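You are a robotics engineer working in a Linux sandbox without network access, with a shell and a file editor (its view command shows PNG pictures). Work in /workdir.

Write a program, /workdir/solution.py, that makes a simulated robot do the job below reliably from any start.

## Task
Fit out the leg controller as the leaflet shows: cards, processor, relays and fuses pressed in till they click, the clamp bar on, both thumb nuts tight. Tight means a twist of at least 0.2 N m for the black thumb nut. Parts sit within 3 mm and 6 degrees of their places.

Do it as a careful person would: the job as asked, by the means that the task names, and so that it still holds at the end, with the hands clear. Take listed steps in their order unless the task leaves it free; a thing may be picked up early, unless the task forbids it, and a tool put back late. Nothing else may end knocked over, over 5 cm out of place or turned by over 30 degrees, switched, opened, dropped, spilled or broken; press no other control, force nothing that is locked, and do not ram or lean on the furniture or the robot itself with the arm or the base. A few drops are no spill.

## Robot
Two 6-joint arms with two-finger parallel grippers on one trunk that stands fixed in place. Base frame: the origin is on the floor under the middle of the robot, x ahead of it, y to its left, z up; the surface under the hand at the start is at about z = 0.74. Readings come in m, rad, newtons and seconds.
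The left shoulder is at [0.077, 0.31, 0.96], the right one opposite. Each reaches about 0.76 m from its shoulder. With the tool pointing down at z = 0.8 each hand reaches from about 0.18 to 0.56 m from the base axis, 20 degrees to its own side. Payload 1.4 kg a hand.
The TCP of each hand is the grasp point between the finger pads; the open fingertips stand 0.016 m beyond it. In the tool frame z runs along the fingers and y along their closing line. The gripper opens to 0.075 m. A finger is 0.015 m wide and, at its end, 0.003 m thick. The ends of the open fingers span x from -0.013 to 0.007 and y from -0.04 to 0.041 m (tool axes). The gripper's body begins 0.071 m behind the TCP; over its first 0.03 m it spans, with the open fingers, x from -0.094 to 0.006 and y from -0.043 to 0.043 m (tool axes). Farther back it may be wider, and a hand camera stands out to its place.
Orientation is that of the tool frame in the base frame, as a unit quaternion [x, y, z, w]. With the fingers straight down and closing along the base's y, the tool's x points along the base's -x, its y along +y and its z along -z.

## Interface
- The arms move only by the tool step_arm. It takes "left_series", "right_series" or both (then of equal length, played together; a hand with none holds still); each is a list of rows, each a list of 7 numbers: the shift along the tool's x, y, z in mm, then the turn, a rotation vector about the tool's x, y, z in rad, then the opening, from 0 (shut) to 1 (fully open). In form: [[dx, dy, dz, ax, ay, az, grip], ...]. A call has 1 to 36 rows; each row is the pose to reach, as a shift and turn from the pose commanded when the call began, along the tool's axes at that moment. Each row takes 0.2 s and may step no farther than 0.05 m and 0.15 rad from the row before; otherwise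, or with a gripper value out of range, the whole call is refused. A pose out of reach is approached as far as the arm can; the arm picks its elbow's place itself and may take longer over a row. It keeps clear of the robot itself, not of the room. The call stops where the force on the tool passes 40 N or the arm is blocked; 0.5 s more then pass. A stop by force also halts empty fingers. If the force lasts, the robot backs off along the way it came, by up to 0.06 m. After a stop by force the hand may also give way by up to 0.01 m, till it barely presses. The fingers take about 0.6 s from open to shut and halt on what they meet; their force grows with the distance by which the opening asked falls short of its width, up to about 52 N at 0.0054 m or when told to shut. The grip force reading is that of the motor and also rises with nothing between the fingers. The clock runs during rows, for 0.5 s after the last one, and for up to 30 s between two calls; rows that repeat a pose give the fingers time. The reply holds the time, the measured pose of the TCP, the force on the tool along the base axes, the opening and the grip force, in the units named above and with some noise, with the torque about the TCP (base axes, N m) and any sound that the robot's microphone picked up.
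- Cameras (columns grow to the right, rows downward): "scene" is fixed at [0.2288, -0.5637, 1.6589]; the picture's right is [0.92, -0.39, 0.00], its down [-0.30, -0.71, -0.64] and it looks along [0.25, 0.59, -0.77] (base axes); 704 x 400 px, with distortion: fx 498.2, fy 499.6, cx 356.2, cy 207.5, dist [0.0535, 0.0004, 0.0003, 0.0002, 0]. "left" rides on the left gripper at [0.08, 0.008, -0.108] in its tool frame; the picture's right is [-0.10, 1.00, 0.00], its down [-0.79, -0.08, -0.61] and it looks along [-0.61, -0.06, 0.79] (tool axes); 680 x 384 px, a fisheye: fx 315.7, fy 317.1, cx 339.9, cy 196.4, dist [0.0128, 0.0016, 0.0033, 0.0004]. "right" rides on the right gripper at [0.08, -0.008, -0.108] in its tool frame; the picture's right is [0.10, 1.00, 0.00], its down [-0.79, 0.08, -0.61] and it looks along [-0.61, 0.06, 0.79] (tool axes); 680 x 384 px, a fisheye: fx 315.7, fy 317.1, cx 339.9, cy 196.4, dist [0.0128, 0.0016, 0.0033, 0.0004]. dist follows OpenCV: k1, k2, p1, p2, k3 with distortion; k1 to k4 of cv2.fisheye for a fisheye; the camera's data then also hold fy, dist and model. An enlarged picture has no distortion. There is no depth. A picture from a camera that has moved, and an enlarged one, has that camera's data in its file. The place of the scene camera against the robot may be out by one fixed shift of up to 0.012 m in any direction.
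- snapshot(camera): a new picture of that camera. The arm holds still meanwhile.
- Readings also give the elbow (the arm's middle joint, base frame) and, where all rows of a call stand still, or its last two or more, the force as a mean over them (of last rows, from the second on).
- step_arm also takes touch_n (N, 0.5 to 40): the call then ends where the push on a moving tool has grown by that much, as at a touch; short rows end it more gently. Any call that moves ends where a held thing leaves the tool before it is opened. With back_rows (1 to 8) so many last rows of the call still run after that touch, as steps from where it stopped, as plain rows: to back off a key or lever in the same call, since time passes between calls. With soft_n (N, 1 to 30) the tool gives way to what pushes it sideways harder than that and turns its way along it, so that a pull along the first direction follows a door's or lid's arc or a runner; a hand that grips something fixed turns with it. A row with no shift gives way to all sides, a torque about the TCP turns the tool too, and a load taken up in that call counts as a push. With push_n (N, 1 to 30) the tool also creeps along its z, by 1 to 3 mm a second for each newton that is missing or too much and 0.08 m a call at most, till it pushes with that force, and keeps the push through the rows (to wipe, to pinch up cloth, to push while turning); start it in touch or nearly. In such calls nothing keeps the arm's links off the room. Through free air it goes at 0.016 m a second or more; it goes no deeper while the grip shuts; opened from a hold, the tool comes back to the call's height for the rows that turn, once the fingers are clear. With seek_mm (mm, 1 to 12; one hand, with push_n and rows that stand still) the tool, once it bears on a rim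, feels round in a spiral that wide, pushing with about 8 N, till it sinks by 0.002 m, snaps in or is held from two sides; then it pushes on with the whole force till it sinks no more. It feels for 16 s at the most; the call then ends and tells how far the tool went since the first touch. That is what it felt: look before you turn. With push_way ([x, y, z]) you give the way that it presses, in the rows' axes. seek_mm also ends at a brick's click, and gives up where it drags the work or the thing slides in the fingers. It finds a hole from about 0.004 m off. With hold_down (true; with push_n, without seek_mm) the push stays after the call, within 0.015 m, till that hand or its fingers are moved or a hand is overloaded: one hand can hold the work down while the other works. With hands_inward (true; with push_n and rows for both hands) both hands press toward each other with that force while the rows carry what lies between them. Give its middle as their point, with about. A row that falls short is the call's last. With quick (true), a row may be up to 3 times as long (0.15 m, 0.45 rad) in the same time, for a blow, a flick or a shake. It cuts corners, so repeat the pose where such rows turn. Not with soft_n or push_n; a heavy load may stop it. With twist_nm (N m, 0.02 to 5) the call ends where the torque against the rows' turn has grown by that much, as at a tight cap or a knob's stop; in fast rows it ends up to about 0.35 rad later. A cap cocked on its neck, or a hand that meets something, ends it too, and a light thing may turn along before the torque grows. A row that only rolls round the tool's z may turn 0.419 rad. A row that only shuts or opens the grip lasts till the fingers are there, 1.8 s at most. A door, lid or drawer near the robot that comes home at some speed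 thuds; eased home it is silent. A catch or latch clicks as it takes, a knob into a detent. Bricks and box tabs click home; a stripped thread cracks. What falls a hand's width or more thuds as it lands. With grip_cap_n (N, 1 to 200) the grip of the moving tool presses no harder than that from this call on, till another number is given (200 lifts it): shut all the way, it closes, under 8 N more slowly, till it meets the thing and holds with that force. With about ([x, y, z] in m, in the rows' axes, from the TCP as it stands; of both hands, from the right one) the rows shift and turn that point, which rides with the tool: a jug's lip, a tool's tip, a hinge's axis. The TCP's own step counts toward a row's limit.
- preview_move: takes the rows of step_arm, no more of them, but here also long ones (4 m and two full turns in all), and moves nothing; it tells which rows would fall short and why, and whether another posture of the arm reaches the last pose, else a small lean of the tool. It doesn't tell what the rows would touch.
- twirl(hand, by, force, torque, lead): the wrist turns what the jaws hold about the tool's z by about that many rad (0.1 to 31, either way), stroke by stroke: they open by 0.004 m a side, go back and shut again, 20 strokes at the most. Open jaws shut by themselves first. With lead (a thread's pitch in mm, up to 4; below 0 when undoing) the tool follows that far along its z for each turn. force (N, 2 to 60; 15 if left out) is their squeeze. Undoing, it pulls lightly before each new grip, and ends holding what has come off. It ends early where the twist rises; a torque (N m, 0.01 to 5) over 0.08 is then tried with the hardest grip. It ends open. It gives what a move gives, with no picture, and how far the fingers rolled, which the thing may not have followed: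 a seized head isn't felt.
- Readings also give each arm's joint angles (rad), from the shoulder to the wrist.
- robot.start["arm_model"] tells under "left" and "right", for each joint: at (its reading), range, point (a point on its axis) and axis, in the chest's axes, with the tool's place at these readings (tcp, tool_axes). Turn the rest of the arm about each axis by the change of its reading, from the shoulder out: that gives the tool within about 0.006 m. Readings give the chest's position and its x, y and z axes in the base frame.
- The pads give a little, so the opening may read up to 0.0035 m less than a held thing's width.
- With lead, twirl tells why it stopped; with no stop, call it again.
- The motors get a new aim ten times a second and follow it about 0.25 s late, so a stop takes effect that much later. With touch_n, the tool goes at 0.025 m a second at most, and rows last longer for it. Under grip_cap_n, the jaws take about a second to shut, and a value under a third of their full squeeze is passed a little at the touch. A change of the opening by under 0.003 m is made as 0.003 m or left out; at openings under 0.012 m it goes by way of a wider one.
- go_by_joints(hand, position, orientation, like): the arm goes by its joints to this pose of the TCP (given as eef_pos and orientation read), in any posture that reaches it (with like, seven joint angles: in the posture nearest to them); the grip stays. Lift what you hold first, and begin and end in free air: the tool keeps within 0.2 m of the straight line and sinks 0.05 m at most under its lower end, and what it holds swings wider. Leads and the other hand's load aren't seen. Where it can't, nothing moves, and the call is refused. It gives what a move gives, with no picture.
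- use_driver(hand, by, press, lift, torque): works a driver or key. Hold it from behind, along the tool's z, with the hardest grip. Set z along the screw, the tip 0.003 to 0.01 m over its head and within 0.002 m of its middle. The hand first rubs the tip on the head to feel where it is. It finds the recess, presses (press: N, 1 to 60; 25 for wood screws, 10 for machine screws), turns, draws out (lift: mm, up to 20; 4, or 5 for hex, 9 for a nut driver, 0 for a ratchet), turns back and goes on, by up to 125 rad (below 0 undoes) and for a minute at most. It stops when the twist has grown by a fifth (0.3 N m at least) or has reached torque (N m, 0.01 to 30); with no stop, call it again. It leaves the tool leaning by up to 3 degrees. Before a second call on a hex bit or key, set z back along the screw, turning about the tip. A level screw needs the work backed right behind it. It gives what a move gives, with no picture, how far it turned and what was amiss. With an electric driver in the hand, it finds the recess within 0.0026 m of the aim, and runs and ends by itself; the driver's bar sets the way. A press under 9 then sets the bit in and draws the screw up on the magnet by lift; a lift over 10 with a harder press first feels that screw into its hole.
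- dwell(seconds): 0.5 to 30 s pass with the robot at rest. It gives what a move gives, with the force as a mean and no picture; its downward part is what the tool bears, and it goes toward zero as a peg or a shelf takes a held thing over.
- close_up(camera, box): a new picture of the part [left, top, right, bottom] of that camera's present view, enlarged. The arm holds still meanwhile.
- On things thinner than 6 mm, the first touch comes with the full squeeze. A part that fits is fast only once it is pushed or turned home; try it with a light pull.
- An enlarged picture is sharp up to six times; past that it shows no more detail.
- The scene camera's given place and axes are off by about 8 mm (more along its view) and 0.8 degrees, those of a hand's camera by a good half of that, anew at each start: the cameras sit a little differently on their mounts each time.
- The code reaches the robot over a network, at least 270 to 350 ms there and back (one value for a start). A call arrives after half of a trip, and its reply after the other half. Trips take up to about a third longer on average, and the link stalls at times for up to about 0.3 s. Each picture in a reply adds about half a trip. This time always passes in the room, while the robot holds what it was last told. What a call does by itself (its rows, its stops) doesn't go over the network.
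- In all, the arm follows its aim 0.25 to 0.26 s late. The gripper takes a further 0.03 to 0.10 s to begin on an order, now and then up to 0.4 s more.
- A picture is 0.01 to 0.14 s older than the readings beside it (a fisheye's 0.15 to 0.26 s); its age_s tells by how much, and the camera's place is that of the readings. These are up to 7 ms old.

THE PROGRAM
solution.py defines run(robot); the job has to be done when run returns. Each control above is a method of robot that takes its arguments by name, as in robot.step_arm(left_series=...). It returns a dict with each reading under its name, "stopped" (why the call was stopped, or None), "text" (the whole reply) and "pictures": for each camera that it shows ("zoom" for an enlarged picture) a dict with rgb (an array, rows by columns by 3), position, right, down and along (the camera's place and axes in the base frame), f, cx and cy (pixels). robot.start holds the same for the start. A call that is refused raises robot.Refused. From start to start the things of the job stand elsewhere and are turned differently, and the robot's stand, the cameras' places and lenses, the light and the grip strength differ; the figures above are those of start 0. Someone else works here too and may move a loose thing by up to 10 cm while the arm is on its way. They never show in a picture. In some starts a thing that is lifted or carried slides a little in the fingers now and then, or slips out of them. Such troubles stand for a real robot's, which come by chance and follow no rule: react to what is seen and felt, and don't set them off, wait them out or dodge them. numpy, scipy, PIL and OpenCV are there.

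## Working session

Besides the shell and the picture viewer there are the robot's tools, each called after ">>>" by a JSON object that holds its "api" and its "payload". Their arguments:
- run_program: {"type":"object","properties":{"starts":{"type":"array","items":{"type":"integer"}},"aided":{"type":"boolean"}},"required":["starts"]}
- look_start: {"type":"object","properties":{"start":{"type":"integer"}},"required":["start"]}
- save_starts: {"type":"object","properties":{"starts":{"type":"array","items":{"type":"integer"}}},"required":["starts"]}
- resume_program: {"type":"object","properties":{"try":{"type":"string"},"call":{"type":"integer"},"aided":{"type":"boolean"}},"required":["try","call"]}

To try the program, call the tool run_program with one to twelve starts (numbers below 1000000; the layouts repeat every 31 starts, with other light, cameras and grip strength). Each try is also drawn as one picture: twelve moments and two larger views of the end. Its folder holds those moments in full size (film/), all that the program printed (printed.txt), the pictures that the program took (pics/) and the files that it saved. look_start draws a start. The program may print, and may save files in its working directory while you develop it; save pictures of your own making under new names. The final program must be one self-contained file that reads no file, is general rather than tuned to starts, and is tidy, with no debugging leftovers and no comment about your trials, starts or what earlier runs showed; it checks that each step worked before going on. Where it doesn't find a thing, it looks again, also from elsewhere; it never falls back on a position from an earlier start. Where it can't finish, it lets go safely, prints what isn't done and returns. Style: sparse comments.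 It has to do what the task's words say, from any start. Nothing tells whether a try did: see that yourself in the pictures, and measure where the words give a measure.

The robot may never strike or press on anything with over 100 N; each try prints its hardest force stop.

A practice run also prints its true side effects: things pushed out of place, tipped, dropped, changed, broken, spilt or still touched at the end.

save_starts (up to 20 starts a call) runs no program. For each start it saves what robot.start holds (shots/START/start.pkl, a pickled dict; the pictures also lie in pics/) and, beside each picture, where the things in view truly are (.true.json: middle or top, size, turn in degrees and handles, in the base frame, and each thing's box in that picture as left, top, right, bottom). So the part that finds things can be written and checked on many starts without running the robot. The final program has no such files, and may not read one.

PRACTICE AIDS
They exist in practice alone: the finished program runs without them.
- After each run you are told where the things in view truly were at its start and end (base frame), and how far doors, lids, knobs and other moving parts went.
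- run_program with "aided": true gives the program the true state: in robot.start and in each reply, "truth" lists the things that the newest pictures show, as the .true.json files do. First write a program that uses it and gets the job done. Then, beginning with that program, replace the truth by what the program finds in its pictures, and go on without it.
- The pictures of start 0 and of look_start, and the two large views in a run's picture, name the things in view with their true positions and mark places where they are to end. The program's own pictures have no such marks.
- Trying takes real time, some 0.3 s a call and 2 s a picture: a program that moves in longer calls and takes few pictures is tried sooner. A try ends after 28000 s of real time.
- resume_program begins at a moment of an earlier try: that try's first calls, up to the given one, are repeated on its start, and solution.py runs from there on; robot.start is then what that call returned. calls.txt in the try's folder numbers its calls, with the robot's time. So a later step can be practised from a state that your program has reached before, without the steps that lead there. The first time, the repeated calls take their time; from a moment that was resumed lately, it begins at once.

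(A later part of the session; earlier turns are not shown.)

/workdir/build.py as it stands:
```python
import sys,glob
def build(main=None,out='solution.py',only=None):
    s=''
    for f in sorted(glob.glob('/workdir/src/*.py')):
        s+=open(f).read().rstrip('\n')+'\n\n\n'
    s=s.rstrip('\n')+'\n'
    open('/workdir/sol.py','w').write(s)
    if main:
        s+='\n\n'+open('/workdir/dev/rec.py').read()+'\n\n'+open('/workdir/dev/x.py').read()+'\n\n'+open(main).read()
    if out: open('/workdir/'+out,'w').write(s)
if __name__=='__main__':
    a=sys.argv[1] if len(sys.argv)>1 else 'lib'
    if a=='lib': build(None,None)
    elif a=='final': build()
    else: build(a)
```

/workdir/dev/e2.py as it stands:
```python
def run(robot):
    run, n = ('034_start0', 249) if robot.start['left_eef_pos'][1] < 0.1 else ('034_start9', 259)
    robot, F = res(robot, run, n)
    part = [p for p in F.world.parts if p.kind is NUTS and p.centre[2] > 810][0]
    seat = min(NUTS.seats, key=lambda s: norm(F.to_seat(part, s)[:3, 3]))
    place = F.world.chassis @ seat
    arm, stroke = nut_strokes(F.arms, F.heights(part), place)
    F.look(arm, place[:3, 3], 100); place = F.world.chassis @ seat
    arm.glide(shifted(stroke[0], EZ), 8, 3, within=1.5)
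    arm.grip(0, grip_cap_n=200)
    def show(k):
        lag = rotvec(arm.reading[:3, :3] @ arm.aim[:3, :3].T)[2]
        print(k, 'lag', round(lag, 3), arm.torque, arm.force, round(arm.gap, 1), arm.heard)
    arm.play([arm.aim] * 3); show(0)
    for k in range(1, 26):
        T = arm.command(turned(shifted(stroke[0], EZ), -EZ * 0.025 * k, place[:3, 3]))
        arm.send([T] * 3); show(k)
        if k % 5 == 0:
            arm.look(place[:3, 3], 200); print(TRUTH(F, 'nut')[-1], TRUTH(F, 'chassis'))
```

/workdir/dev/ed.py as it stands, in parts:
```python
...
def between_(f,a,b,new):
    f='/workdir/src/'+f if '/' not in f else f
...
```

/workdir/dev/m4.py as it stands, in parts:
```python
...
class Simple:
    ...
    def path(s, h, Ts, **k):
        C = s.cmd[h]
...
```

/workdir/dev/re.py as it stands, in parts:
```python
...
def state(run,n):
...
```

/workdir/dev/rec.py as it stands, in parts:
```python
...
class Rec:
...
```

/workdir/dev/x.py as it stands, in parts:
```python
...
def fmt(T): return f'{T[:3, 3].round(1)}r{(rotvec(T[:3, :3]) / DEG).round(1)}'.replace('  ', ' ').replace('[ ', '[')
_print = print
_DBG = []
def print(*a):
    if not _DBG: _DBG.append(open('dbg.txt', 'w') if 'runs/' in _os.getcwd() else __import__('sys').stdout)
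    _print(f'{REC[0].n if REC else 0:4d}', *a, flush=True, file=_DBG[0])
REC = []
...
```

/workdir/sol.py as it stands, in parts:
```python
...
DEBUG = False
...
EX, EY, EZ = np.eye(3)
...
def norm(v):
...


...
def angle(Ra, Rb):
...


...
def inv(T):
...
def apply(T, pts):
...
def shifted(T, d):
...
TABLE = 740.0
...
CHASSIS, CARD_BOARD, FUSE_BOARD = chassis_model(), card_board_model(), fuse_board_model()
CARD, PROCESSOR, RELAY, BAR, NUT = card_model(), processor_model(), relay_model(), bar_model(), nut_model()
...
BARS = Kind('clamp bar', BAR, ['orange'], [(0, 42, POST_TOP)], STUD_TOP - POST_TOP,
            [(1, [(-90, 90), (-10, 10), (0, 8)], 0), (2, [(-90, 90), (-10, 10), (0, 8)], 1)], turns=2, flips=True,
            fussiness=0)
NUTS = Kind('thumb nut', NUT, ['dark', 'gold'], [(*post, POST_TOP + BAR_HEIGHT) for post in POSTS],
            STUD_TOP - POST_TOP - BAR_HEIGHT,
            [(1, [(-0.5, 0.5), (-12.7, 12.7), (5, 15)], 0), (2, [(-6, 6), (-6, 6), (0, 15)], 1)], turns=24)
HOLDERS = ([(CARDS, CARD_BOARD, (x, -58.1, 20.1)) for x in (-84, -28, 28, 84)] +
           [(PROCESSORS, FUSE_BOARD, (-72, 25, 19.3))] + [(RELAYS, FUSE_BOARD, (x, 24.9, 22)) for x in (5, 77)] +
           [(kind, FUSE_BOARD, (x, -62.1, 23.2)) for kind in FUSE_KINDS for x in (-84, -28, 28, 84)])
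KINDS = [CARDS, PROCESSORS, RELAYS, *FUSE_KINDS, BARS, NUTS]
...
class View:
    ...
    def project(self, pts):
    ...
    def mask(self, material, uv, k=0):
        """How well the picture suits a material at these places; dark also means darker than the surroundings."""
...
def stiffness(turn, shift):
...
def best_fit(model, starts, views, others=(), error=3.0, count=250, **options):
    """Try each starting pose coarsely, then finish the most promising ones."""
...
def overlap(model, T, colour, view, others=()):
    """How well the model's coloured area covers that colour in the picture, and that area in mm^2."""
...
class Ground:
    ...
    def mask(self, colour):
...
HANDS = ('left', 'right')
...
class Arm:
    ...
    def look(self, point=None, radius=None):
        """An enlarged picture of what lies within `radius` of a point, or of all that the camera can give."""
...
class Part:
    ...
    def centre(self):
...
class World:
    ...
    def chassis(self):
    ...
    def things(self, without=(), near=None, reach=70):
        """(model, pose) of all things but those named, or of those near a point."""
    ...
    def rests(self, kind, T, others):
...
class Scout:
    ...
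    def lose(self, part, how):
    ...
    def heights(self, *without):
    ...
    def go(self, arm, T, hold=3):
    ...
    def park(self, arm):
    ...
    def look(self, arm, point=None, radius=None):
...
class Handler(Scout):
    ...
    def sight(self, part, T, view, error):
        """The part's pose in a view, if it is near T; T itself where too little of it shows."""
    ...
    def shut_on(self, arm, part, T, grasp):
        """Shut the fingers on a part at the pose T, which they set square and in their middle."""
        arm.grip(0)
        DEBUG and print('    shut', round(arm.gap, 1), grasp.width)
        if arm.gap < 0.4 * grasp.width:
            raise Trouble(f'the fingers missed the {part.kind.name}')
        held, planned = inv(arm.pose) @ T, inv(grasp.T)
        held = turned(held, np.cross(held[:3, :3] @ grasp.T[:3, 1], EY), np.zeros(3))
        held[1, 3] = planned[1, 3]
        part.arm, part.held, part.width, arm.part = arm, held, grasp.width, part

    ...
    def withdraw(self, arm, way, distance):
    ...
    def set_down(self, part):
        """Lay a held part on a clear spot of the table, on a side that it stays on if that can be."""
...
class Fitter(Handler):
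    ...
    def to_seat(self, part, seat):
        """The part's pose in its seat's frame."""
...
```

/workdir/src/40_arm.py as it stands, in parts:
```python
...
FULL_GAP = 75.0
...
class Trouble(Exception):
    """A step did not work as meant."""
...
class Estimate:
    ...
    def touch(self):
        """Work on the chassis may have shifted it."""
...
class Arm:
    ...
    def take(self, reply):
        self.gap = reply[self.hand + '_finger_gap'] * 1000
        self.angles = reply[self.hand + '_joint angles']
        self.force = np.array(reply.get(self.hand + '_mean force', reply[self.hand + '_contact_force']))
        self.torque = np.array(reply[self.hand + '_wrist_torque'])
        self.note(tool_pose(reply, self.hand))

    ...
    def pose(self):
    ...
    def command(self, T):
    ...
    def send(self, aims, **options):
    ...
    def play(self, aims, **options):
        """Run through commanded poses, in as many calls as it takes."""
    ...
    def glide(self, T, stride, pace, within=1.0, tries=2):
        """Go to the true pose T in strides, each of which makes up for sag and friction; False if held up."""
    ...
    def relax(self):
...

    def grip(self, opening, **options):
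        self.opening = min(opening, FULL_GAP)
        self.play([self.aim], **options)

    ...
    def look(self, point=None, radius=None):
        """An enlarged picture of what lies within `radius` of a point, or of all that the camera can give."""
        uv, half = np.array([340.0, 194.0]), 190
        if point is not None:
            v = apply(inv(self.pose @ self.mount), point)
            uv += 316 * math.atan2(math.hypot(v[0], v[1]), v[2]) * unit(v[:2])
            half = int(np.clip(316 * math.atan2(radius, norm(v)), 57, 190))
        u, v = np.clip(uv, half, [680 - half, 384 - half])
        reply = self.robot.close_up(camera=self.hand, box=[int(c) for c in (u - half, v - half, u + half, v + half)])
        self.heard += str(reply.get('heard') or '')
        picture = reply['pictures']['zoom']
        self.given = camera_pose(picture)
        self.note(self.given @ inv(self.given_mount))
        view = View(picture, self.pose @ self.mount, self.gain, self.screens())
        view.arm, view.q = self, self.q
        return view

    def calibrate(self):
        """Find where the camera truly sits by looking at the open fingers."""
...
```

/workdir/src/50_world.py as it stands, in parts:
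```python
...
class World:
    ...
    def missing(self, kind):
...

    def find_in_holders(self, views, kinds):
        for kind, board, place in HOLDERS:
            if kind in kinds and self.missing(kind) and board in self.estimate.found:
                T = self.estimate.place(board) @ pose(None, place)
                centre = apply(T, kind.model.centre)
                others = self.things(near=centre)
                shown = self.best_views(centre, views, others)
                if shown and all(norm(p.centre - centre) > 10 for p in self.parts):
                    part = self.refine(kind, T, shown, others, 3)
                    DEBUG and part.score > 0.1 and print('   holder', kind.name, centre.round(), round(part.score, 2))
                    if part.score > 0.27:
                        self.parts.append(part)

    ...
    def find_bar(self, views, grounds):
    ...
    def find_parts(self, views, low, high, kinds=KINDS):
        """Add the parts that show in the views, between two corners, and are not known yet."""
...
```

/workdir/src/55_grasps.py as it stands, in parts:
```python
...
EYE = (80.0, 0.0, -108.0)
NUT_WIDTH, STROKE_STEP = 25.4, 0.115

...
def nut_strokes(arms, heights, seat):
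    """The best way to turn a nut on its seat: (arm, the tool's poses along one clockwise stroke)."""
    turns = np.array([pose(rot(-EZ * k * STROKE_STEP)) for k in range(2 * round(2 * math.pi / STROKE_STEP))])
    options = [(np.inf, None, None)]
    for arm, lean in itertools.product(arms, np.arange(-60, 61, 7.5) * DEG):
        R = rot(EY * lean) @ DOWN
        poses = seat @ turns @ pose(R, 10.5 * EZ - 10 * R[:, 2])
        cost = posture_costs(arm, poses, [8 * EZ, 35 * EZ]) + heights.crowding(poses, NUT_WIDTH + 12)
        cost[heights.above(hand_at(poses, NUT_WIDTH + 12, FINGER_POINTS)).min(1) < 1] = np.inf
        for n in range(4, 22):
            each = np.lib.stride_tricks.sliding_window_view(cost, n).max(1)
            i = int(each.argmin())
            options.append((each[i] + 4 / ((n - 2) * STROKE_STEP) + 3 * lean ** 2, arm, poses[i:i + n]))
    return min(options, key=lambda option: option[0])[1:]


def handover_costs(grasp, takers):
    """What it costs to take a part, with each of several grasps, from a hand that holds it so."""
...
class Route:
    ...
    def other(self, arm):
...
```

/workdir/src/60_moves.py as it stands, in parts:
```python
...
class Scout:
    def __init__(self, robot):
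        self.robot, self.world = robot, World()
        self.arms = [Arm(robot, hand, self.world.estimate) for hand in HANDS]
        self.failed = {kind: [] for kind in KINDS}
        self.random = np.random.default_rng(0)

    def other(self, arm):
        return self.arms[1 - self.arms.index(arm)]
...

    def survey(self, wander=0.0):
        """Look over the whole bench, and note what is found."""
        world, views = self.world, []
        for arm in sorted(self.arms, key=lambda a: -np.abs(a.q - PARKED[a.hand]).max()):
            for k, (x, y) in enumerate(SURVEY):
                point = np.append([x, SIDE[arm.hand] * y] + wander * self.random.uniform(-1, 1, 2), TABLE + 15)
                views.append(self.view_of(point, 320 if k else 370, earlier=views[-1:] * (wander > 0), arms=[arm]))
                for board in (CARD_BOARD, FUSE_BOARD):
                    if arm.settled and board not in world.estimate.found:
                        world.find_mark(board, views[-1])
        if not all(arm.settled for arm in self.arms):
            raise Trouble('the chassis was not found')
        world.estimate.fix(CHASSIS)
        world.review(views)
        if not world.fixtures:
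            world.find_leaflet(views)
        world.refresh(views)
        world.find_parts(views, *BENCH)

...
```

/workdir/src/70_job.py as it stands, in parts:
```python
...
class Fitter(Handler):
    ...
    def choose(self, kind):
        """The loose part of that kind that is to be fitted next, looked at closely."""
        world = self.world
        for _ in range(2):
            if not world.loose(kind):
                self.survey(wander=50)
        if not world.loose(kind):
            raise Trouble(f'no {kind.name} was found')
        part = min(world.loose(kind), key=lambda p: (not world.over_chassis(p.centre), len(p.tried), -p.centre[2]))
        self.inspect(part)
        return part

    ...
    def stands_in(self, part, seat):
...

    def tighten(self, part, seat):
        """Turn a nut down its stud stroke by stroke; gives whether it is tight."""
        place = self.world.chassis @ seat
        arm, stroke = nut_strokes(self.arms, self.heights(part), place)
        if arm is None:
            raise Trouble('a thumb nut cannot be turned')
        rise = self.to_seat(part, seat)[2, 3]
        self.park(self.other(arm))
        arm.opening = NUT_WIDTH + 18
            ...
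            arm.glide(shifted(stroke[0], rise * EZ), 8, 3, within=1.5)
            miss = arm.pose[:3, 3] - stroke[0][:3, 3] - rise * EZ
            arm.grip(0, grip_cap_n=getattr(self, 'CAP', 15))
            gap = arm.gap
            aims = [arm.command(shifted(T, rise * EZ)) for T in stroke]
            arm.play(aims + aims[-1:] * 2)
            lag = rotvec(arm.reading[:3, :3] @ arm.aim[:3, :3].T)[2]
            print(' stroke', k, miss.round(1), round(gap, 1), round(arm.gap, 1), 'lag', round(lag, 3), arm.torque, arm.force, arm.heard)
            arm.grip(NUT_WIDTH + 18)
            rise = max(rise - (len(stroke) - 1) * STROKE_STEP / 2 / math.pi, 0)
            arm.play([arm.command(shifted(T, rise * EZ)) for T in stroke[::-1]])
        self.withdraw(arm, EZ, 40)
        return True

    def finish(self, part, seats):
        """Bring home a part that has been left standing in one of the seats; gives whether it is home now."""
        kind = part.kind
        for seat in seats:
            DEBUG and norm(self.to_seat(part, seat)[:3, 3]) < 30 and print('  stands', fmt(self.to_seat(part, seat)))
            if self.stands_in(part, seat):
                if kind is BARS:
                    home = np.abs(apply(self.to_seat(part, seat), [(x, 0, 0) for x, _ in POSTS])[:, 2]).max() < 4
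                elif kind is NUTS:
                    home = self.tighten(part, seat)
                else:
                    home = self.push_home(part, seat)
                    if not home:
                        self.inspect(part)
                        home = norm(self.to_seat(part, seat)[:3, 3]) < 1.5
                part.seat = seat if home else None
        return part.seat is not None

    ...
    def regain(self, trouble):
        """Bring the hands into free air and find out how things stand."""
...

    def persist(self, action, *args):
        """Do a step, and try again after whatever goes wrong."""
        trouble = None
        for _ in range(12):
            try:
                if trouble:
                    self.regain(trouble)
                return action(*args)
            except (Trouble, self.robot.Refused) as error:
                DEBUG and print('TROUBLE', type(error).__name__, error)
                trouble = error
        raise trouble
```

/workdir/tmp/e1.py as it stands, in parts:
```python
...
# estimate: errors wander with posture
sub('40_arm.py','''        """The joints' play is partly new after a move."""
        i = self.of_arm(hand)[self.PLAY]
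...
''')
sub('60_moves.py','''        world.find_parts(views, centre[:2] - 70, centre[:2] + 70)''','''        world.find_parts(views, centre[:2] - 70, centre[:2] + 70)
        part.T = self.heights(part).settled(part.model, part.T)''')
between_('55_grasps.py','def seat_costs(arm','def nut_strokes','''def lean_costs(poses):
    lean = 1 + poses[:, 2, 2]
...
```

View /workdir/tmp/a.png

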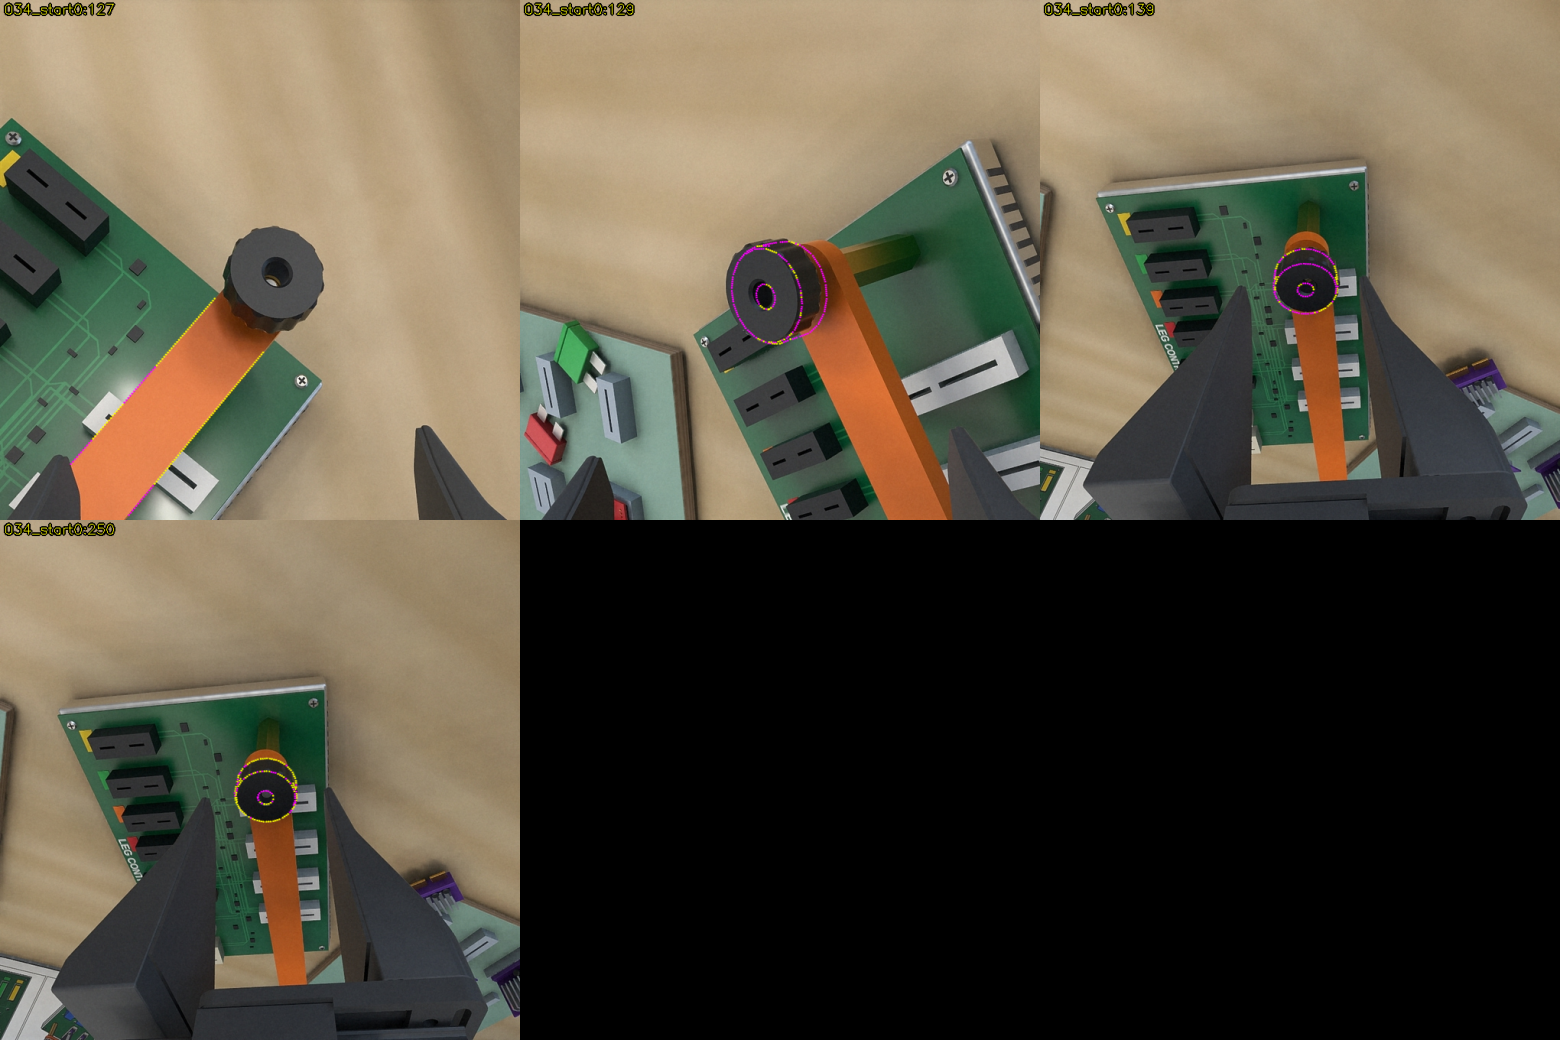

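```bash
cd /workdir; python3 build.py; sed -n '/    def find_parts/,$p' src/50_world.py; sed -n '/    def take_bearings/,/    def find_mark/p' src/50_world.py | head -40; cat > /tmp/t.py <<'E'
import sys; sys.path.insert(0,'/workdir')
from dev.re import *
from sol import *
for run,ns in (('034_start0',(125,127,129,132,242,244)),('034_start9',(131,133,135,409,411))):
  for n in ns:
    try: r,d=state(run,n-1)
    except Exception as e: print(n,'no'); continue
    F=d['F']; k=r.L[n][2]; arm=F.arms[HANDS.index(k['camera'])]
    v=F.look(arm)
    part=[p for p in F.world.parts if p.kind is NUTS and p.centre[2]>810][0]
    others=F.world.things([part],part.centre,70)
    seat=min(NUTS.seats,key=lambda s:norm(F.to_seat(part,s)[:3,3])); pl=F.world.chassis@seat
    fit=best_fit(NUT,[shifted(pl,h*EZ) for h in (1,7)],[v],others,3,held=stiffness(0.5,[0.5,0.5,3]))
    print(run,n,(fit.T[:3,3]-pl[:3,3]).round(1),round(fit.quality,2),round(fit.seen),np.round(overlap(NUT,fit.T,'dark',v,others),2),F.world.rests(NUTS,fit.T,others))
E
export OMP_NUM_THREADS=1 OPENBLAS_NUM_THREADS=1; python3 /tmp/t.py
```

```text
    def find_parts(self, views, low, high, kinds=KINDS):
        """Add the parts that show in the views, between two corners, and are not known yet."""
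        grounds = [Ground(view, low, high, TABLE + 18, 2.0) for view in views]
        if BARS in kinds and self.missing(BARS):
            self.find_bar(views, grounds)
        self.find_in_holders(views, kinds)
        kinds = [k for k in kinds if k is not BARS]
        for colour in dict.fromkeys(k.colours[0] for k in kinds):
            masks, spent = None, np.ones(grounds[0].open.shape, np.float32)
            for _ in range(9):
                wanted = [k for k in kinds if k.colours[0] == colour and self.missing(k)]
                if not wanted:
                    break
                masks = masks or [g.mask(colour) for g in grounds]
                opens = [self.unexplained(g, colour) for g in grounds]
                evidence = cv2.GaussianBlur(sum(m * o for m, o in zip(masks, opens)), (0, 0), 3)
                evidence *= spent / (cv2.GaussianBlur(sum(g.open for g in grounds), (0, 0), 3) + 0.3)
                at = np.unravel_index(evidence.argmax(), evidence.shape)
                if evidence[at] < 0.12:
                    break
                point = grounds[0].point(at)
                others = self.things(near=point)
                shown = self.best_views(point, views, others)
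                cv2.circle(spent, (int(at[1]), int(at[0])), 7, 0, -1)
                if shown:
                    point = self.lift(point, colour, shown)
                    found = [self.recognise(k, point, shown, others) for k in wanted]
                    part = max(found, key=lambda p: p.score)
                    DEBUG and print('   cand', colour, point.round(), round(float(evidence[at]), 2), len(shown), [round(float(p.score), 2) for p in found])
                    if part.score > 0.25:
                        self.parts.append(part)
    def take_bearings(self, view):
        """Correct the estimate by the marks in a new view."""
        arm = view.arm
        if not arm.settled:
            if CHASSIS in self.estimate.found:
                self.recover(CHASSIS, view)
            else:
                self.find_mark(CHASSIS, view)
            if not arm.settled:
                return
            self.white_balance(view)
        for model, T in self.marks():
            if view.inside(view.project(apply(T, model.wire(12.0)))[0]).mean() > 0.15:
                arm.locate(model, view, self.things([model], apply(T, model.centre), 140))

    def review(self, views):
        """Put earlier views right by what is known now."""
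        for view in views:
            self.estimate.moved(view.arm.hand, np.ones(6))
            view.T = view.arm.pose_at(view.q) @ view.arm.mount
            self.take_bearings(view)
            self.estimate.moved(view.arm.hand, np.ones(6))

    def recover(self, model, view):
        """Find a known mark again where the arm's or the mark's place is far out."""
        colour, height = MARK_COLOURS[model]
        known = self.estimate.place(model)
        ground = Ground(view, known[:2, 3] - 260, known[:2, 3] + 260, TABLE + height, 4.0)
        starts = [T for T in flat_guesses(model, colour, [ground], TABLE, 4) if angle(T[:3, :3], known[:3, :3]) < 1]
        starts = [shifted(T, d) for T in starts + [known]
                  for d in ([0, 0, 0], [9, 0, 0], [-9, 0, 0], [0, 9, 0], [0, -9, 0])]
        fit = best_fit(model, starts, [view], self.things([model]), error=12, held=stiffness(4, 20), count=400)
        if fit.quality < 0.45 or fit.seen < 100:
            return False
        view.arm.correct(model, fit, view)
        view.arm.settled = True
        return True

    def white_balance(self, view):
        spots = np.array([(x + a, y + b, z) for x, y, z in CARD_SEATS for a in (-4, 4) for b in range(-20, 21, 4)])
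 125 034_start0 125 [-0.3  0.1  7.6] 0.42 172 [  0.66 538.56] 1.0
 127 034_start0 127 [1.2 0.8 9.1] 0.48 154 [  0.19 562.82] 1.0
 129 034_start0 129 [ 0.3 -1.   6.2] 0.53 161 [  0.79 540.99] 1.0
 132 034_start0 132 [ 0.1 -0.   6.9] 0.52 155 [  0.86 549.48] 1.0
 242 034_start0 242 [-0.3  0.   1.5] 0.42 172 [  0.9  537.35] 1.0
 244 034_start0 244 [-0.  -0.1  1.2] 0.54 156 [  0.88 554.33] 1.0
 131 034_start9 131 [-0.3  0.5  7.8] 0.35 169 [  0.82 542.2 ] 1.0
 133 034_start9 133 [-0.3 -0.1  8. ] 0.51 154 [  0.77 559.19] 1.0
 135 034_start9 135 [ 0.6 -0.1  6.5] 0.54 159 [  0.91 537.35] 1.0
 409       pushed? 0.33 0.34 [12.2 -3.  -0.6]
 409 034_start9 409 [1.2 0.5 3. ] 0.38 168 [  0.76 536.14] 1.0
 411 034_start9 411 [-0.1 -0.9  3.8] 0.47 156 [  0.8  551.91] 1.0
```

```bash
cd /workdir; grep -n -i -B2 -A28 '^COLOURS\|^def colour_mask\|^HUES\|^def likeness' src/30_vision.py | head -70; grep -n "dark" src/*.py | cut -c1-160
```

```text
38-
39-
40:COLOURS = colour_table()
41-GLOSSY = np.isin(MATERIALS + [''], ['purple', 'red', 'orange', 'yellow', 'green', 'blue'])
42-DISTINCT = GLOSSY | np.isin(MATERIALS + [''], ['black', 'pcb', 'mat', 'finger'])
43-
44-
45-def colour_index(rgb):
46-    q = np.clip(rgb, 0, 255).astype(np.int32) >> 3
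47-    return q[..., 0] << 10 | q[..., 1] << 5 | q[..., 2]
48-
49-
50-class View:
51-    """An undistorted picture with its camera's pose T; `screens` are things that ride with it."""
52-
53-    def __init__(self, picture, T, gain=(1, 1, 1), screens=()):
54-        self.rgb = picture['rgb']
55-        self.balance(gain)
56-        self.f, self.c = picture['f'], np.array([picture['cx'], picture['cy']])
57-        self.size = np.array(picture['rgb'].shape[1::-1])
58-        self.T, self.screens = T, list(screens)
59-
60-    def balance(self, gain):
61-        self.gain, self.levels, self.masks = np.float32(gain), [self.rgb], {}
62-
63-    def level(self, k):
64-        while len(self.levels) <= k:
65-            self.levels.append(cv2.pyrDown(self.levels[-1]))
66-        return self.levels[k]
67-
68-    def project(self, pts):
src/20_model.py:4:             'white', 'cream', 'pcb', 'mat', 'grey', 'slot', 'brass', 'finger', 'dark']
src/25_things.py:123:    return Model([rod((0, 0), 12.6, (5, 14), 'dark', sides=20), rod((0, 0), (12.6, 12), (14, 15), 'dark', sides=20),
src/27_kinds.py:58:NUTS = Kind('thumb nut', NUT, ['dark', 'gold'], [(*post, POST_TOP + BAR_HEIGHT) for post in POSTS],
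src/30_vision.py:36:        dark=step(v, 120, 80) * dull)
src/30_vision.py:86:        """How well the picture suits a material at these places; dark also means darker than the surroundings."""
src/30_vision.py:89:        if material == 'dark':
src/30_vision.py:173:        dark = (self.outer == MAT['slot']) * 1.0 - (self.inner == MAT['slot'])
src/30_vision.py:177:        score *= dark[:, None] * grey[:, 2:-2, 0] <= 0
src/50_world.py:6:              'yellow': ('yellow', 'brass'), 'dark': MATERIALS}
```

```bash
cd /workdir; sed -n '10,38p;84,100p' src/30_vision.py; cat > /tmp/t.py <<'E'
import sys; sys.path.insert(0,'/workdir')
from dev.re import *
from sol import *
for run,ns in (('034_start0',(125,127,129)),):
  for n in ns:
    r,d=state(run,n-1)
    F=d['F']; k=r.L[n][2]; arm=F.arms[HANDS.index(k['camera'])]
    v=F.look(arm)
    part=[p for p in F.world.parts if p.kind is NUTS and p.centre[2]>810][0]
    seat=min(NUTS.seats,key=lambda s:norm(F.to_seat(part,s)[:3,3])); pl=F.world.chassis@seat
    pts=apply(pl,[(8,0,22),(-8,0,22),(0,8,22),(0,-8,22),(30,30,-78)])
    uv=v.project(pts)[0].astype(int); print([tuple((v.rgb[b,a]*v.gain).round().astype(int).tolist()) for a,b in uv], v.gain, v.mask('dark',uv.astype(float),1).round(2))
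E
export OMP_NUM_THREADS=1 OPENBLAS_NUM_THREADS=1; python3 /tmp/t.py
```

```text
    rgb = np.stack(np.meshgrid(g, g, g, indexing='ij'), -1).reshape(1, -1, 3)
    h, s, v = cv2.cvtColor(rgb, cv2.COLOR_RGB2HSV)[0].T

    def hue(lo, hi, fade=8):
        return step(np.abs((h - (lo + hi) / 2 + 180) % 360 - 180), (hi - lo) / 2 + fade, (hi - lo) / 2)

    lit = step(v, 14, 30)
    dull = np.maximum(step(s, 0.5, 0.35), step(v, 45, 25))
    fits = dict(
        purple=hue(247, 305) * step(s, 0.18, 0.3) * lit,
        red=hue(340, 367, 6) * step(s, 0.35, 0.5) * lit,
        orange=hue(15, 30, 5) * step(s + 0.2 * step(h, 28, 21), 0.58, 0.72) * lit,
        yellow=hue(42, 60, 5) * step(s, 0.55, 0.7) * step(v, 40, 70),
        green=hue(105, 142) * step(s, 0.4, 0.55) * step(v, 25, 45),
        blue=hue(210, 234) * step(s, 0.38, 0.52) * lit,
        gold=hue(28, 60) * step(s, 0.3, 0.5) * lit,
        metal=step(s, 0.6, 0.4),
        black=step(v, 115, 75) * dull,
        white=step(s, 0.35, 0.2) * step(v, 50, 100),
        cream=step(s, 0.4, 0.25) * step(v, 50, 100),
        pcb=hue(115, 170, 12) * step(s, 0.15, 0.35),
        mat=hue(95, 180, 20) * step(s, 0.05, 0.12) * step(s, 0.55, 0.4),
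        grey=np.maximum(hue(185, 250, 20), step(s, 0.15, 0.05)) * step(s, 0.5, 0.36) * step(v, 30, 60),
        slot=step(v, 170, 100),
        brass=hue(25, 110, 15) * step(s, 0.3, 0.5),
        finger=step(v, 130, 90) * dull,
        dark=step(v, 120, 80) * dull)
    return np.array([fits[m] for m in MATERIALS] + [np.ones_like(v)], np.float32)


    def mask(self, material, uv, k=0):
        """How well the picture suits a material at these places; dark also means darker than the surroundings."""
        rgb = self.sample(uv, k)
        fits = COLOURS[MAT[material]][colour_index(rgb)]
        if material == 'dark':
            if material not in self.masks:
                width = int(32 * self.f / 8 / max(self.T[2, 3] - TABLE, 130)) | 1
                disc = cv2.getStructuringElement(cv2.MORPH_ELLIPSE, (width + 2, width + 2))
                self.masks[material] = cv2.morphologyEx(self.level(3).max(2), cv2.MORPH_CLOSE, disc, borderValue=255)
            m = np.float32(uv / 8)
            around_it = cv2.remap(self.masks[material], m[..., 0], m[..., 1], cv2.INTER_LINEAR,
                                  borderMode=cv2.BORDER_REPLICATE)
            fits = fits * step((rgb / self.gain).max(-1) / (around_it + 1.0), 0.78, 0.6)
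        return fits

    def level_for(self, point, size):
 125 [(73, 72, 71), (83, 82, 79), (75, 72, 72), (72, 70, 70), (32, 87, 55)] [1.14 1.12 1.11] [[1.  ]
 [0.58]
 [0.45]
 [1.  ]
 [0.  ]]
 127 [(86, 85, 85), (92, 91, 90), (91, 92, 90), (85, 85, 87), (116, 145, 120)] [1.14 1.12 1.11] [[0.]
 [0.]
 [0.]
 [0.]
 [0.]]Traceback (most recent call last):
  File "/tmp/t.py", line 12, in <module>
    uv=v.project(pts)[0].astype(int); print([tuple((v.rgb[b,a]*v.gain).round().astype(int).tolist()) for a,b in uv], v.gain, v.mask('dark',uv.astype(float),1).round(2))
                                                    ~~~~~^^^^^
IndexError: index 684 is out of bounds for axis 1 with size 680
```

```bash
cd /workdir; sed -i 's/range(1, 26)/range(1, 19)/; s/0.025 \* k/0.115 * k/; s/k % 5 == 0/k % 3 == 0/' dev/e2.py; python3 build.py dev/e2.py
```

```text
(no output)
```

>>> {"api": "resume_program", "payload": {"try": "034_start0", "call": 249, "aided": true}}

```text
start 0: the program ran to its end; ended at 694 s after 29 calls; force stops 0; side effects: ctl nut is still touched; picture: runs/037_start0/film.png
truly, at the start (base frame, m): leg controller chassis middle [0.47, 0.054, 0.785], turned 34.0 degrees; orange clamp bar middle [0.538, 0.33, 0.763], turned -90.0 degrees; purple motor card middle [0.472, 0.412, 0.775], turned -90.0 degrees; purple motor card middle [0.472, 0.356, 0.775], turned -90.0 degrees; purple motor card middle [0.503, 0.297, 0.765], turned 102.0 degrees; purple motor card middle [0.433, 0.219, 0.756], turned 62.0 degrees; yellow blade fuse middle [0.637, -0.267, 0.756], turned 0.0 degrees; green blade fuse middle [0.447, -0.171, 0.755], turned 55.0 degrees; orange blade fuse middle [0.599, -0.318, 0.755], turned 21.0 degrees; red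 blade fuse middle [0.508, -0.223, 0.755], turned 148.0 degrees; blue power relay middle [0.409, -0.282, 0.751], turned 71.0 degrees; blue power relay middle [0.43, -0.372, 0.751], turned -57.0 degrees; red processor module middle [0.556, -0.156, 0.764], turned -90.0 degrees; black thumb nut middle [0.646, 0.341, 0.747], turned -87.0 degrees; black thumb nut middle [0.582, 0.403, 0.758], turned 71.0 degrees; motor card board middle [0.53, 0.33, 0.753], turned -90.0 degrees
truly, at the end (base frame, m): leg controller chassis middle [0.47, 0.054, 0.785], turned 33.0 degrees; orange clamp bar middle [0.447, 0.088, 0.814], turned 33.0 degrees; purple motor card middle [0.472, 0.412, 0.775], turned -90.0 degrees; purple motor card middle [0.472, 0.356, 0.775], turned -90.0 degrees; purple motor card middle [0.507, 0.297, 0.763], turned 175.0 degrees; purple motor card middle [0.433, 0.219, 0.756], turned 62.0 degrees; yellow blade fuse middle [0.637, -0.267, 0.756], turned 0.0 degrees; green blade fuse middle [0.447, -0.171, 0.755], turned 55.0 degrees; orange blade fuse middle [0.599, -0.318, 0.755], turned 21.0 degrees; red blade fuse middle [0.508, -0.223, 0.755], turned 148.0 degrees; blue power relay middle [0.409, -0.282, 0.751], turned 71.0 degrees; blue power relay middle [0.43, -0.372, 0.751], turned -57.0 degrees; red processor module middle [0.556, -0.156, 0.764], turned -90.0 degrees; black thumb nut middle [0.646, 0.341, 0.747], turned -87.0 degrees; black thumb nut middle [0.363, 0.034, 0.825], turned 75.0 degrees; fuse and relay board middle [0.53, -0.228, 0.753], turned -90.0 degrees
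```

```bash
cd /workdir; dev/lg 037_start0
```

```text
 254 0 lag 0.004 [-0.33 -0.14 0.08] [-1.3 1.53 0.46] 24.4 
 255 1 lag 0.04 [ 0.04 -0.05 0.21] [-3.57 2.09 -1.43] 24.4 
 256 2 lag 0.055 [0.24 0.2 0.29] [-3.03 1.12 -0.93] 24.4 
 257 3 lag 0.061 [-0.21 0.07 0.45] [-4.12 2.62 -1.56] 24.4 
 258 ([0.363, 0.034, 0.825], 97.0, 0) [([0.47, 0.054, 0.785], 33.0, 0)]
 259 4 lag 0.076 [-0.12 -0.01 0.56] [-1.76 0.63 -0.65] 24.4 
 260 5 lag 0.082 [0.27 0.1 0.57] [-0.23 -0.67 -0.84] 24.4 
 261 6 lag 0.085 [0.15 0.09 0.57] [-3.39 1.54 -0.91] 24.4 
 262 ([0.363, 0.034, 0.825], 82.0, 0) [([0.47, 0.054, 0.785], 33.0, 0)]
 263 7 lag 0.067 [-0.06 0. 0.47] [-3.9 2.78 -2.11] 24.8 
 264 8 lag 0.045 [-0.07 -0.07 0.25] [-3.51 2.93 -1.02] 24.4 
 265 9 lag 0.053 [-0.09 -0.05 0.34] [-1.84 1.15 -0.57] 24.1 
 266 ([0.363, 0.034, 0.825], 81.0, 0) [([0.47, 0.054, 0.785], 33.0, 0)]
 267 10 lag 0.08 [-0.08 0.1 0.66] [ 0.02 -0.46 -0.67] 24.1 
 268 11 lag 0.083 [ 0.17 -0.04 0.62] [-0.32 -0.4 -1.04] 24.4 
 269 12 lag 0.069 [ 0.06 -0.01 0.51] [-1.88 1.09 -0.44] 24.8 
 270 ([0.363, 0.034, 0.825], 78.0, 0) [([0.47, 0.054, 0.785], 33.0, 0)]
 271 13 lag 0.055 [ 0.07 -0.05 0.34] [ 1.5 -2.14 0.13] 24.4 
 272 14 lag 0.045 [ 0.05 -0.16 0.32] [ 0.93 -1.44 -0.45] 24.1 
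 273 15 lag 0.08 [ 0.15 -0.13 0.57] [ 3.41 -3.86 0.21] 24.1 
 274 ([0.363, 0.034, 0.825], 77.0, 0) [([0.47, 0.054, 0.785], 33.0, 0)]
 275 16 lag 0.087 [-0.06 -0.17 0.59] [ 1.3 -2.18 0.16] 24.4 
 276 17 lag 0.066 [-0.05 -0.17 0.46] [ 0.52 -0.65 0.14] 24.8 
 277 18 lag 0.047 [ 0. -0.1 0.32] [ 2.68 -3.37 0.14] 24.4 
 278 ([0.363, 0.034, 0.825], 75.0, 0) [([0.47, 0.054, 0.785], 33.0, 0)]
```

```bash
cd /workdir; cat > /tmp/e.py <<'E'
import sys; sys.path.insert(0,'/workdir')
from dev.ed import *
between_('70_job.py','    def tighten(self','    def finish','''    def nut_height(self, part, seat, arm):
        """Look how high a nut stands on its stud."""
        self.world.estimate.touch()
        view = self.look(arm, part.centre, 100)
        rise = self.to_seat(part, seat)[2, 3]
        part.T = self.sight(part, self.world.chassis @ seat @ pose(None, rise * EZ), view, 3)
        if not self.stands_in(part, seat):
            raise Trouble('the thumb nut is not on its stud')
        DEBUG and print('    nut', fmt(self.to_seat(part, seat)))
        return self.to_seat(part, seat)[2, 3]

    def wrench(self, arm, aims, friction):
        """Turn step by step with the full grip; gives whether the twist has come up to the mark twice."""
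        arm.grip(0, grip_cap_n=200)
        twists = []
        for T in aims:
            if arm.send([T] * 3):
                break
            twists.append(arm.twist - friction)
            if sum(twist > NUT_TWIST for twist in twists) == 2:
                break
        DEBUG and print('    twists', round(friction, 2), np.round(twists, 2))
        return sum(twist > NUT_TWIST for twist in twists) == 2

    def tighten(self, part, seat):
        """Run a nut down with a grip so light that it slips at the end, then pull it tight; gives whether it is."""
        arm, stroke = nut_strokes(self.arms, self.heights(part), self.world.chassis @ seat)
        stroke, rise = inv(self.world.chassis @ seat) @ stroke, self.to_seat(part, seat)[2, 3]
        drop = PITCH * (len(stroke) - 1) * STROKE_STEP / (2 * math.pi)

        def poses(lift=0):
            return self.world.chassis @ seat @ pose(None, (max(rise - 1, 0) + lift) * EZ) @ stroke

        self.park(self.other(arm))
        arm.opening = NUT_WIDTH + 18
        self.go(arm, poses(40)[0])
        rise = self.nut_height(part, seat, arm)
        arm.glide(poses(15)[0], 9, 4, within=2.5, tries=1)
        frictions, down, tight = [], False, False
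        for k in range(int(2 * NUTS.travel / drop)):
            if k % 3 == 0:
                rise = self.nut_height(part, seat, arm)
            if not arm.glide(poses()[0], 8, 3, within=1.5):
                raise Trouble('the fingers did not get round the thumb nut')
            aims = [arm.command(T) for T in poses()]
            if frictions and (down or rise < 1.3 + drop):
                tight = self.wrench(arm, aims[1:], np.median(frictions))
            else:
                arm.grip(0, grip_cap_n=15)
                stopped = arm.send(aims + aims[-1:] * 2)
                down = bool(stopped) or arm.twist > np.median(frictions or [np.inf]) + 0.1
                DEBUG and print('    stroke', k, round(rise, 1), round(arm.gap, 1), arm.twist, down)
            if arm.gap < NUT_WIDTH - 4:
                self.lose(part, 'has left its stud')
            arm.relax()
            arm.grip(NUT_WIDTH + 18, grip_cap_n=200)
            if tight:
                break
            rise -= drop
            turn = int(np.argmin([angle(T[:3, :3], arm.aim[:3, :3]) for T in aims]))
            arm.play([arm.command(T) for T in poses()[turn::-1]] + [arm.command(poses()[0])] * 2)
            frictions.append(abs(arm.twist))
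        self.withdraw(arm, EZ, 30)
        return tight and self.nut_height(part, seat, arm) < 2.8

''')
sub('40_arm.py','''        self.torque = np.array(reply[self.hand + '_wrist_torque'])
''','''        self.twist = reply[self.hand + '_wrist_torque'][2]
''')
sub('55_grasps.py','NUT_WIDTH, STROKE_STEP = 25.4, 0.115','''NUT_WIDTH, PITCH, STROKE_STEP = 25.4, 1.0, 0.115
NUT_TWIST = 0.33    # N m, beyond the wrist's friction''')
sub('55_grasps.py','''    return min(options, key=lambda option: option[0])[1:]


def handover''','''    cost, arm, poses = min(options, key=lambda option: option[0])
    if np.isinf(cost):
        raise Trouble('a thumb nut cannot be reached')
    return arm, poses


def handover''')
sub('55_grasps.py',"options = [(np.inf, None, None)]\n    for arm, lean","options = []\n    for arm, lean")
sub('30_vision.py','''        self.T, self.screens = T, list(screens)
''','''        self.T, self.screens = T, list(screens)
        self.distance = max(T[2, 3] - TABLE, 130)
''')
sub('30_vision.py','8 / max(self.T[2, 3] - TABLE, 130))','8 / self.distance)')
sub('40_arm.py','''        view.arm, view.q = self, self.q
''','''        view.arm, view.q = self, self.q
        if point is not None:
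            view.distance = min(view.distance, norm(point - view.T[:3, 3]))
''')
sub('50_world.py','''    def find_in_holders(self, views, kinds):
        for kind, board, place in HOLDERS:
            if kind in kinds and self.missing(kind) and board in self.estimate.found:
''','''    def find_in_holders(self, views, kinds):
        """Look for parts where they stand ready, and in the seats once work has begun."""
        seats = [(kind, CHASSIS, seat[:3, 3] + share * kind.travel * EZ) for kind in KINDS for seat in kind.seats
                 for share in (0.05, 0.55) if self.estimate.touched and kind is not BARS]
        for kind, board, place in HOLDERS + seats:
            if kind in kinds and self.missing(kind) and board in self.estimate.found:
''')
E
python3 /tmp/e.py
cat > src/80_run.py <<'E'
def run(robot):
    fitter = Fitter(robot)
    steps = [kind for kind in KINDS for _ in kind.seats]
    try:
        fitter.persist(fitter.ready)
        fitter.persist(fitter.survey)
        while steps:
            fitter.persist(fitter.fit, steps[0])
            DEBUG and print('time', round(_time.process_time()))
            steps.pop(0)
    except FAULTS as error:
        print(f'Stopped, as {error}. Not done:', ', '.join(kind.name for kind in steps))
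    fitter.clear_away()
E
sed -n '/    def missing/,/    def take_bearings/p' src/50_world.py; sed -n '1,/    def missing/p' src/50_world.py | tail -60; cat build.py
```

```text
    def missing(self, kind):
        return len(kind.seats) - sum(p.kind is kind for p in self.parts)

    def marks(self):
        return [(model, self.estimate.place(model)) for model in self.estimate.found]

    def things(self, without=(), near=None, reach=70):
        """(model, pose) of all things but those named, or of those near a point."""
        out = [(model, T) for model, T in self.marks() + self.fixtures if model not in without]
        out += [(p.model, p.pose if p.seat is None else self.chassis @ p.seat) for p in self.parts if p not in without]
        return [(m, T) for m, T in out if near is None or norm(apply(T, m.centre) - near) < m.radius + reach]

    def find_mark(self, model, view):
        """Search one view for the chassis or a board that is not known yet."""
        colour, height = MARK_COLOURS[model]
        ground = Ground(view, *BENCH, TABLE + height, 4.0)
        for other, T in self.marks():
            ground.open *= 1 - ground.cover(other, T, 8)
        if ground.mask(colour).sum() * 16 < 9000:
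            return False
        starts = flat_guesses(model, colour, [ground], TABLE, 4)
        if not starts:
            return False
        held = stiffness(4, 20) if model is CHASSIS else stiffness([0.5, 0.5, 4], [12, 12, 2])
        starts = [shifted(T, d) for T in starts for d in ([0, 0, 0], [9, 0, 0], [-9, 0, 0], [0, 9, 0], [0, -9, 0])]
        fit = best_fit(model, starts, [view], error=12, held=held, count=400)
        if fit.quality < 0.45 or fit.seen < 120 or overlap(model, fit.T, colour, view)[0] < 0.55:
            return False
        if model is not CHASSIS:
            twin = FUSE_BOARD if model is CARD_BOARD else CARD_BOARD
            if fit_pose(twin, fit.T, [view], error=2, held=held, count=400).quality > fit.quality - 0.08:
                return False
        self.estimate.add(model, fit.T)
        view.arm.correct(model, fit, view)
        view.arm.settled = True
        return True

    def find_leaflet(self, views):
        grounds = [Ground(view, *BENCH, TABLE, 6.0) for view in views]
        for ground in grounds:
            for model, T in self.marks():
                ground.open *= 1 - ground.cover(model, T, 8)
        fits = [fit_pose(LEAFLET, T, views, self.marks(), 30, stiffness([1, 1, 8], [25, 25, 2]), play=2)
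                for T in flat_guesses(LEAFLET_FOOT, 'white', grounds, TABLE, 3)]
        fits = sorted((fit for fit in fits if fit.quality > 0.4), key=lambda fit: -fit.quality * fit.seen)
        self.fixtures = [(LEAFLET, fit.T) for fit in fits[:1]]

    def take_bearings(self, view):
# ---------------------------------------------------------------- what lies where

BENCH = (290, -660), (810, 680)
MARK_COLOURS = {CHASSIS: ('pcb', PCB_TOP), CARD_BOARD: ('mat', 11), FUSE_BOARD: ('mat', 11)}
LOOKALIKES = {'green': ('pcb', 'green'), 'red': ('red', 'orange'), 'orange': ('orange', 'red', 'brass'),
              'yellow': ('yellow', 'brass'), 'dark': MATERIALS}
WHITE = 200.0
VIEW_PLAY = 0.7


class Part:
    def __init__(self, kind, T, score):
        self.kind, self.model, self.T, self.score = kind, kind.model, T, score
        self.arm = self.held = self.width = self.seat = None
        self.doubt, self.tried = 1.0, []

    @property
    def pose(self):
        if self.arm:
            return self.arm.pose @ self.held
        return self.T

    @property
    def centre(self):
        return apply(self.pose, self.model.centre)


class World:
    def __init__(self):
        self.estimate = Estimate()
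        self.parts = []
        self.fixtures = []

    @property
    def chassis(self):
        return self.estimate.place(CHASSIS)

    def over_chassis(self, point):
        return bool(np.all(np.abs(apply(inv(self.chassis), point)[:2]) < [120, 75]))

    def loose(self, kind=None):
        return [p for p in self.parts if p.arm is None and p.seat is None and kind in (None, p.kind)]

    def missing(self, kind):
import sys,glob
def build(main=None,out='solution.py',only=None):
    s=''
    for f in sorted(glob.glob('/workdir/src/*.py')):
        s+=open(f).read().rstrip('\n')+'\n\n\n'
    s=s.rstrip('\n')+'\n'
    open('/workdir/sol.py','w').write(s)
    if main:
        s+='\n\n'+open('/workdir/dev/rec.py').read()+'\n\n'+open('/workdir/dev/x.py').read()+'\n\n'+open(main).read()
    if out: open('/workdir/'+out,'w').write(s)
if __name__=='__main__':
    a=sys.argv[1] if len(sys.argv)>1 else 'lib'
    if a=='lib': build(None,None)
    elif a=='final': build()
    else: build(a)
```

```bash
cd /workdir; cat > /tmp/e.py <<'E'
import sys; sys.path.insert(0,'/workdir')
from dev.ed import *
between_('50_world.py','    def find_in_holders(self','                T = self.estimate.place(board)','''    def find_at(self, views, places):
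        """Look for missing parts in places where they stand upright."""
        for kind, board, place in places:
            if self.missing(kind) and board in self.estimate.found:
''')
sub('50_world.py','def find_parts(self, views, low, high, kinds=KINDS):','def find_parts(self, views, low, high):')
sub('50_world.py','''        if BARS in kinds and self.missing(BARS):
            self.find_bar(views, grounds)
        self.find_in_holders(views, kinds)
        kinds = [k for k in kinds if k is not BARS]
''','''        if self.missing(BARS):
            self.find_bar(views, grounds)
        self.find_at(views, HOLDERS)
        kinds = [k for k in KINDS if k is not BARS]
''')
sub('50_world.py','''                    if part.score > 0.25:
                        self.parts.append(part)
''','''                    if part.score > 0.25:
                        self.parts.append(part)
        if self.estimate.touched:
            self.find_at(views, [(kind, CHASSIS, seat[:3, 3] + share * kind.travel * EZ)
                                 for kind in KINDS for seat in kind.seats for share in (0.05, 0.55)])
''')
sub('40_arm.py','''    def grip(self, opening, **options):
        self.opening = min(opening, FULL_GAP)
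        self.play([self.aim], **options)''','''    def grip(self, opening, cap=200):
        self.opening = min(opening, FULL_GAP)
        self.play([self.aim], grip_cap_n=cap)''')
sub('70_job.py','arm.grip(0, grip_cap_n=200)','arm.grip(0)')
sub('70_job.py','arm.grip(0, grip_cap_n=15)','arm.grip(0, cap=15)')
sub('70_job.py','arm.grip(NUT_WIDTH + 18, grip_cap_n=200)','arm.grip(NUT_WIDTH + 18)')
sub('70_job.py','self.survey(wander=50)','self.survey()')
sub('60_moves.py','''    def survey(self, wander=0.0):
        """Look over the whole bench, and note what is found."""
        world, views = self.world, []
''','''    def survey(self):
        """Look over the whole bench, each time from other places, and note what is found."""
        world, views, wander = self.world, [], 50 * self.surveyed
        self.surveyed = True
''')
sub('60_moves.py','''        self.random = np.random.default_rng(0)
''','''        self.random = np.random.default_rng(0)
        self.surveyed, self.trouble = False, None
''')
between_('70_job.py','    def persist(self',None,'''    def clear_away(self):
        """Lay down whatever is still held, and draw both hands back."""
        for arm in self.arms:
            if arm.part:
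                self.set_down(arm.part)
        for arm in self.arms:
            self.park(arm)

    def persist(self, action, *args):
        """Do a step, and try again after whatever goes wrong; gives whether it is done."""
        for _ in range(14):
            try:
                if self.trouble:
                    self.regain(self.trouble)
                    self.trouble = None
                action(*args)
                return True
            except Exception as error:
                DEBUG and print('TROUBLE', type(error).__name__, error, '' if isinstance(error, Trouble) else traceback.format_exc()[-700:])
                self.trouble = error
        print('Giving up:', self.trouble)
        return False
''')
E
python3 /tmp/e.py; grep -n "find_parts(\|find_in_holders" src/*.py dev/*.py | grep -v def | cut -c1-140
cat > src/80_run.py <<'E'
def run(robot):
    fitter = Fitter(robot)
    left = [kind for kind in KINDS for _ in kind.seats]
    if fitter.persist(fitter.ready) and fitter.persist(fitter.survey):
        while left and fitter.persist(fitter.fit, left[0]):
            left.pop(0)
    fitter.persist(fitter.clear_away)
    print('Not done: ' + ', '.join(kind.name for kind in left) if left else 'The leg controller is fitted out.')
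E
cat > dev/full.py <<'E'
def run(robot):
    robot = Rec(robot); REC.append(robot); t0 = _time.time()
    fitter = robot.F = Fitter(robot)
    left = [kind for kind in KINDS for _ in kind.seats]
    if fitter.persist(fitter.ready) and fitter.persist(fitter.survey):
        while left and fitter.persist(fitter.fit, left[0]):
            print('time', left.pop(0).name, round(_time.time() - t0), round(_time.process_time()))
    fitter.persist(fitter.clear_away)
    print('END', [k.name for k in left])
E
python3 build.py dev/full.py; df -h /workdir | tail -1; du -sh runs
```

```text
src/60_moves.py:130:        world.find_parts(views, *BENCH)
src/60_moves.py:138:        self.world.find_parts(views, point[:2] - reach - 40, point[:2] + reach + 40)
src/60_moves.py:160:        world.find_parts(views, centre[:2] - 70, centre[:2] + 70)
dev/crop.py:7:        W,views,arms=survey(run); W.find_parts(views,*BENCH); cache={run:(W,views)}
dev/off.py:64:            W.find_parts(views,*BENCH); print('  ',compare(W,truth)[0],round(time.time()-t1,1),np.median(ERR,0),np.std(ERR,0))
/dev/vda        252G  5.0G   77G   7% /
3.2G	runs
```

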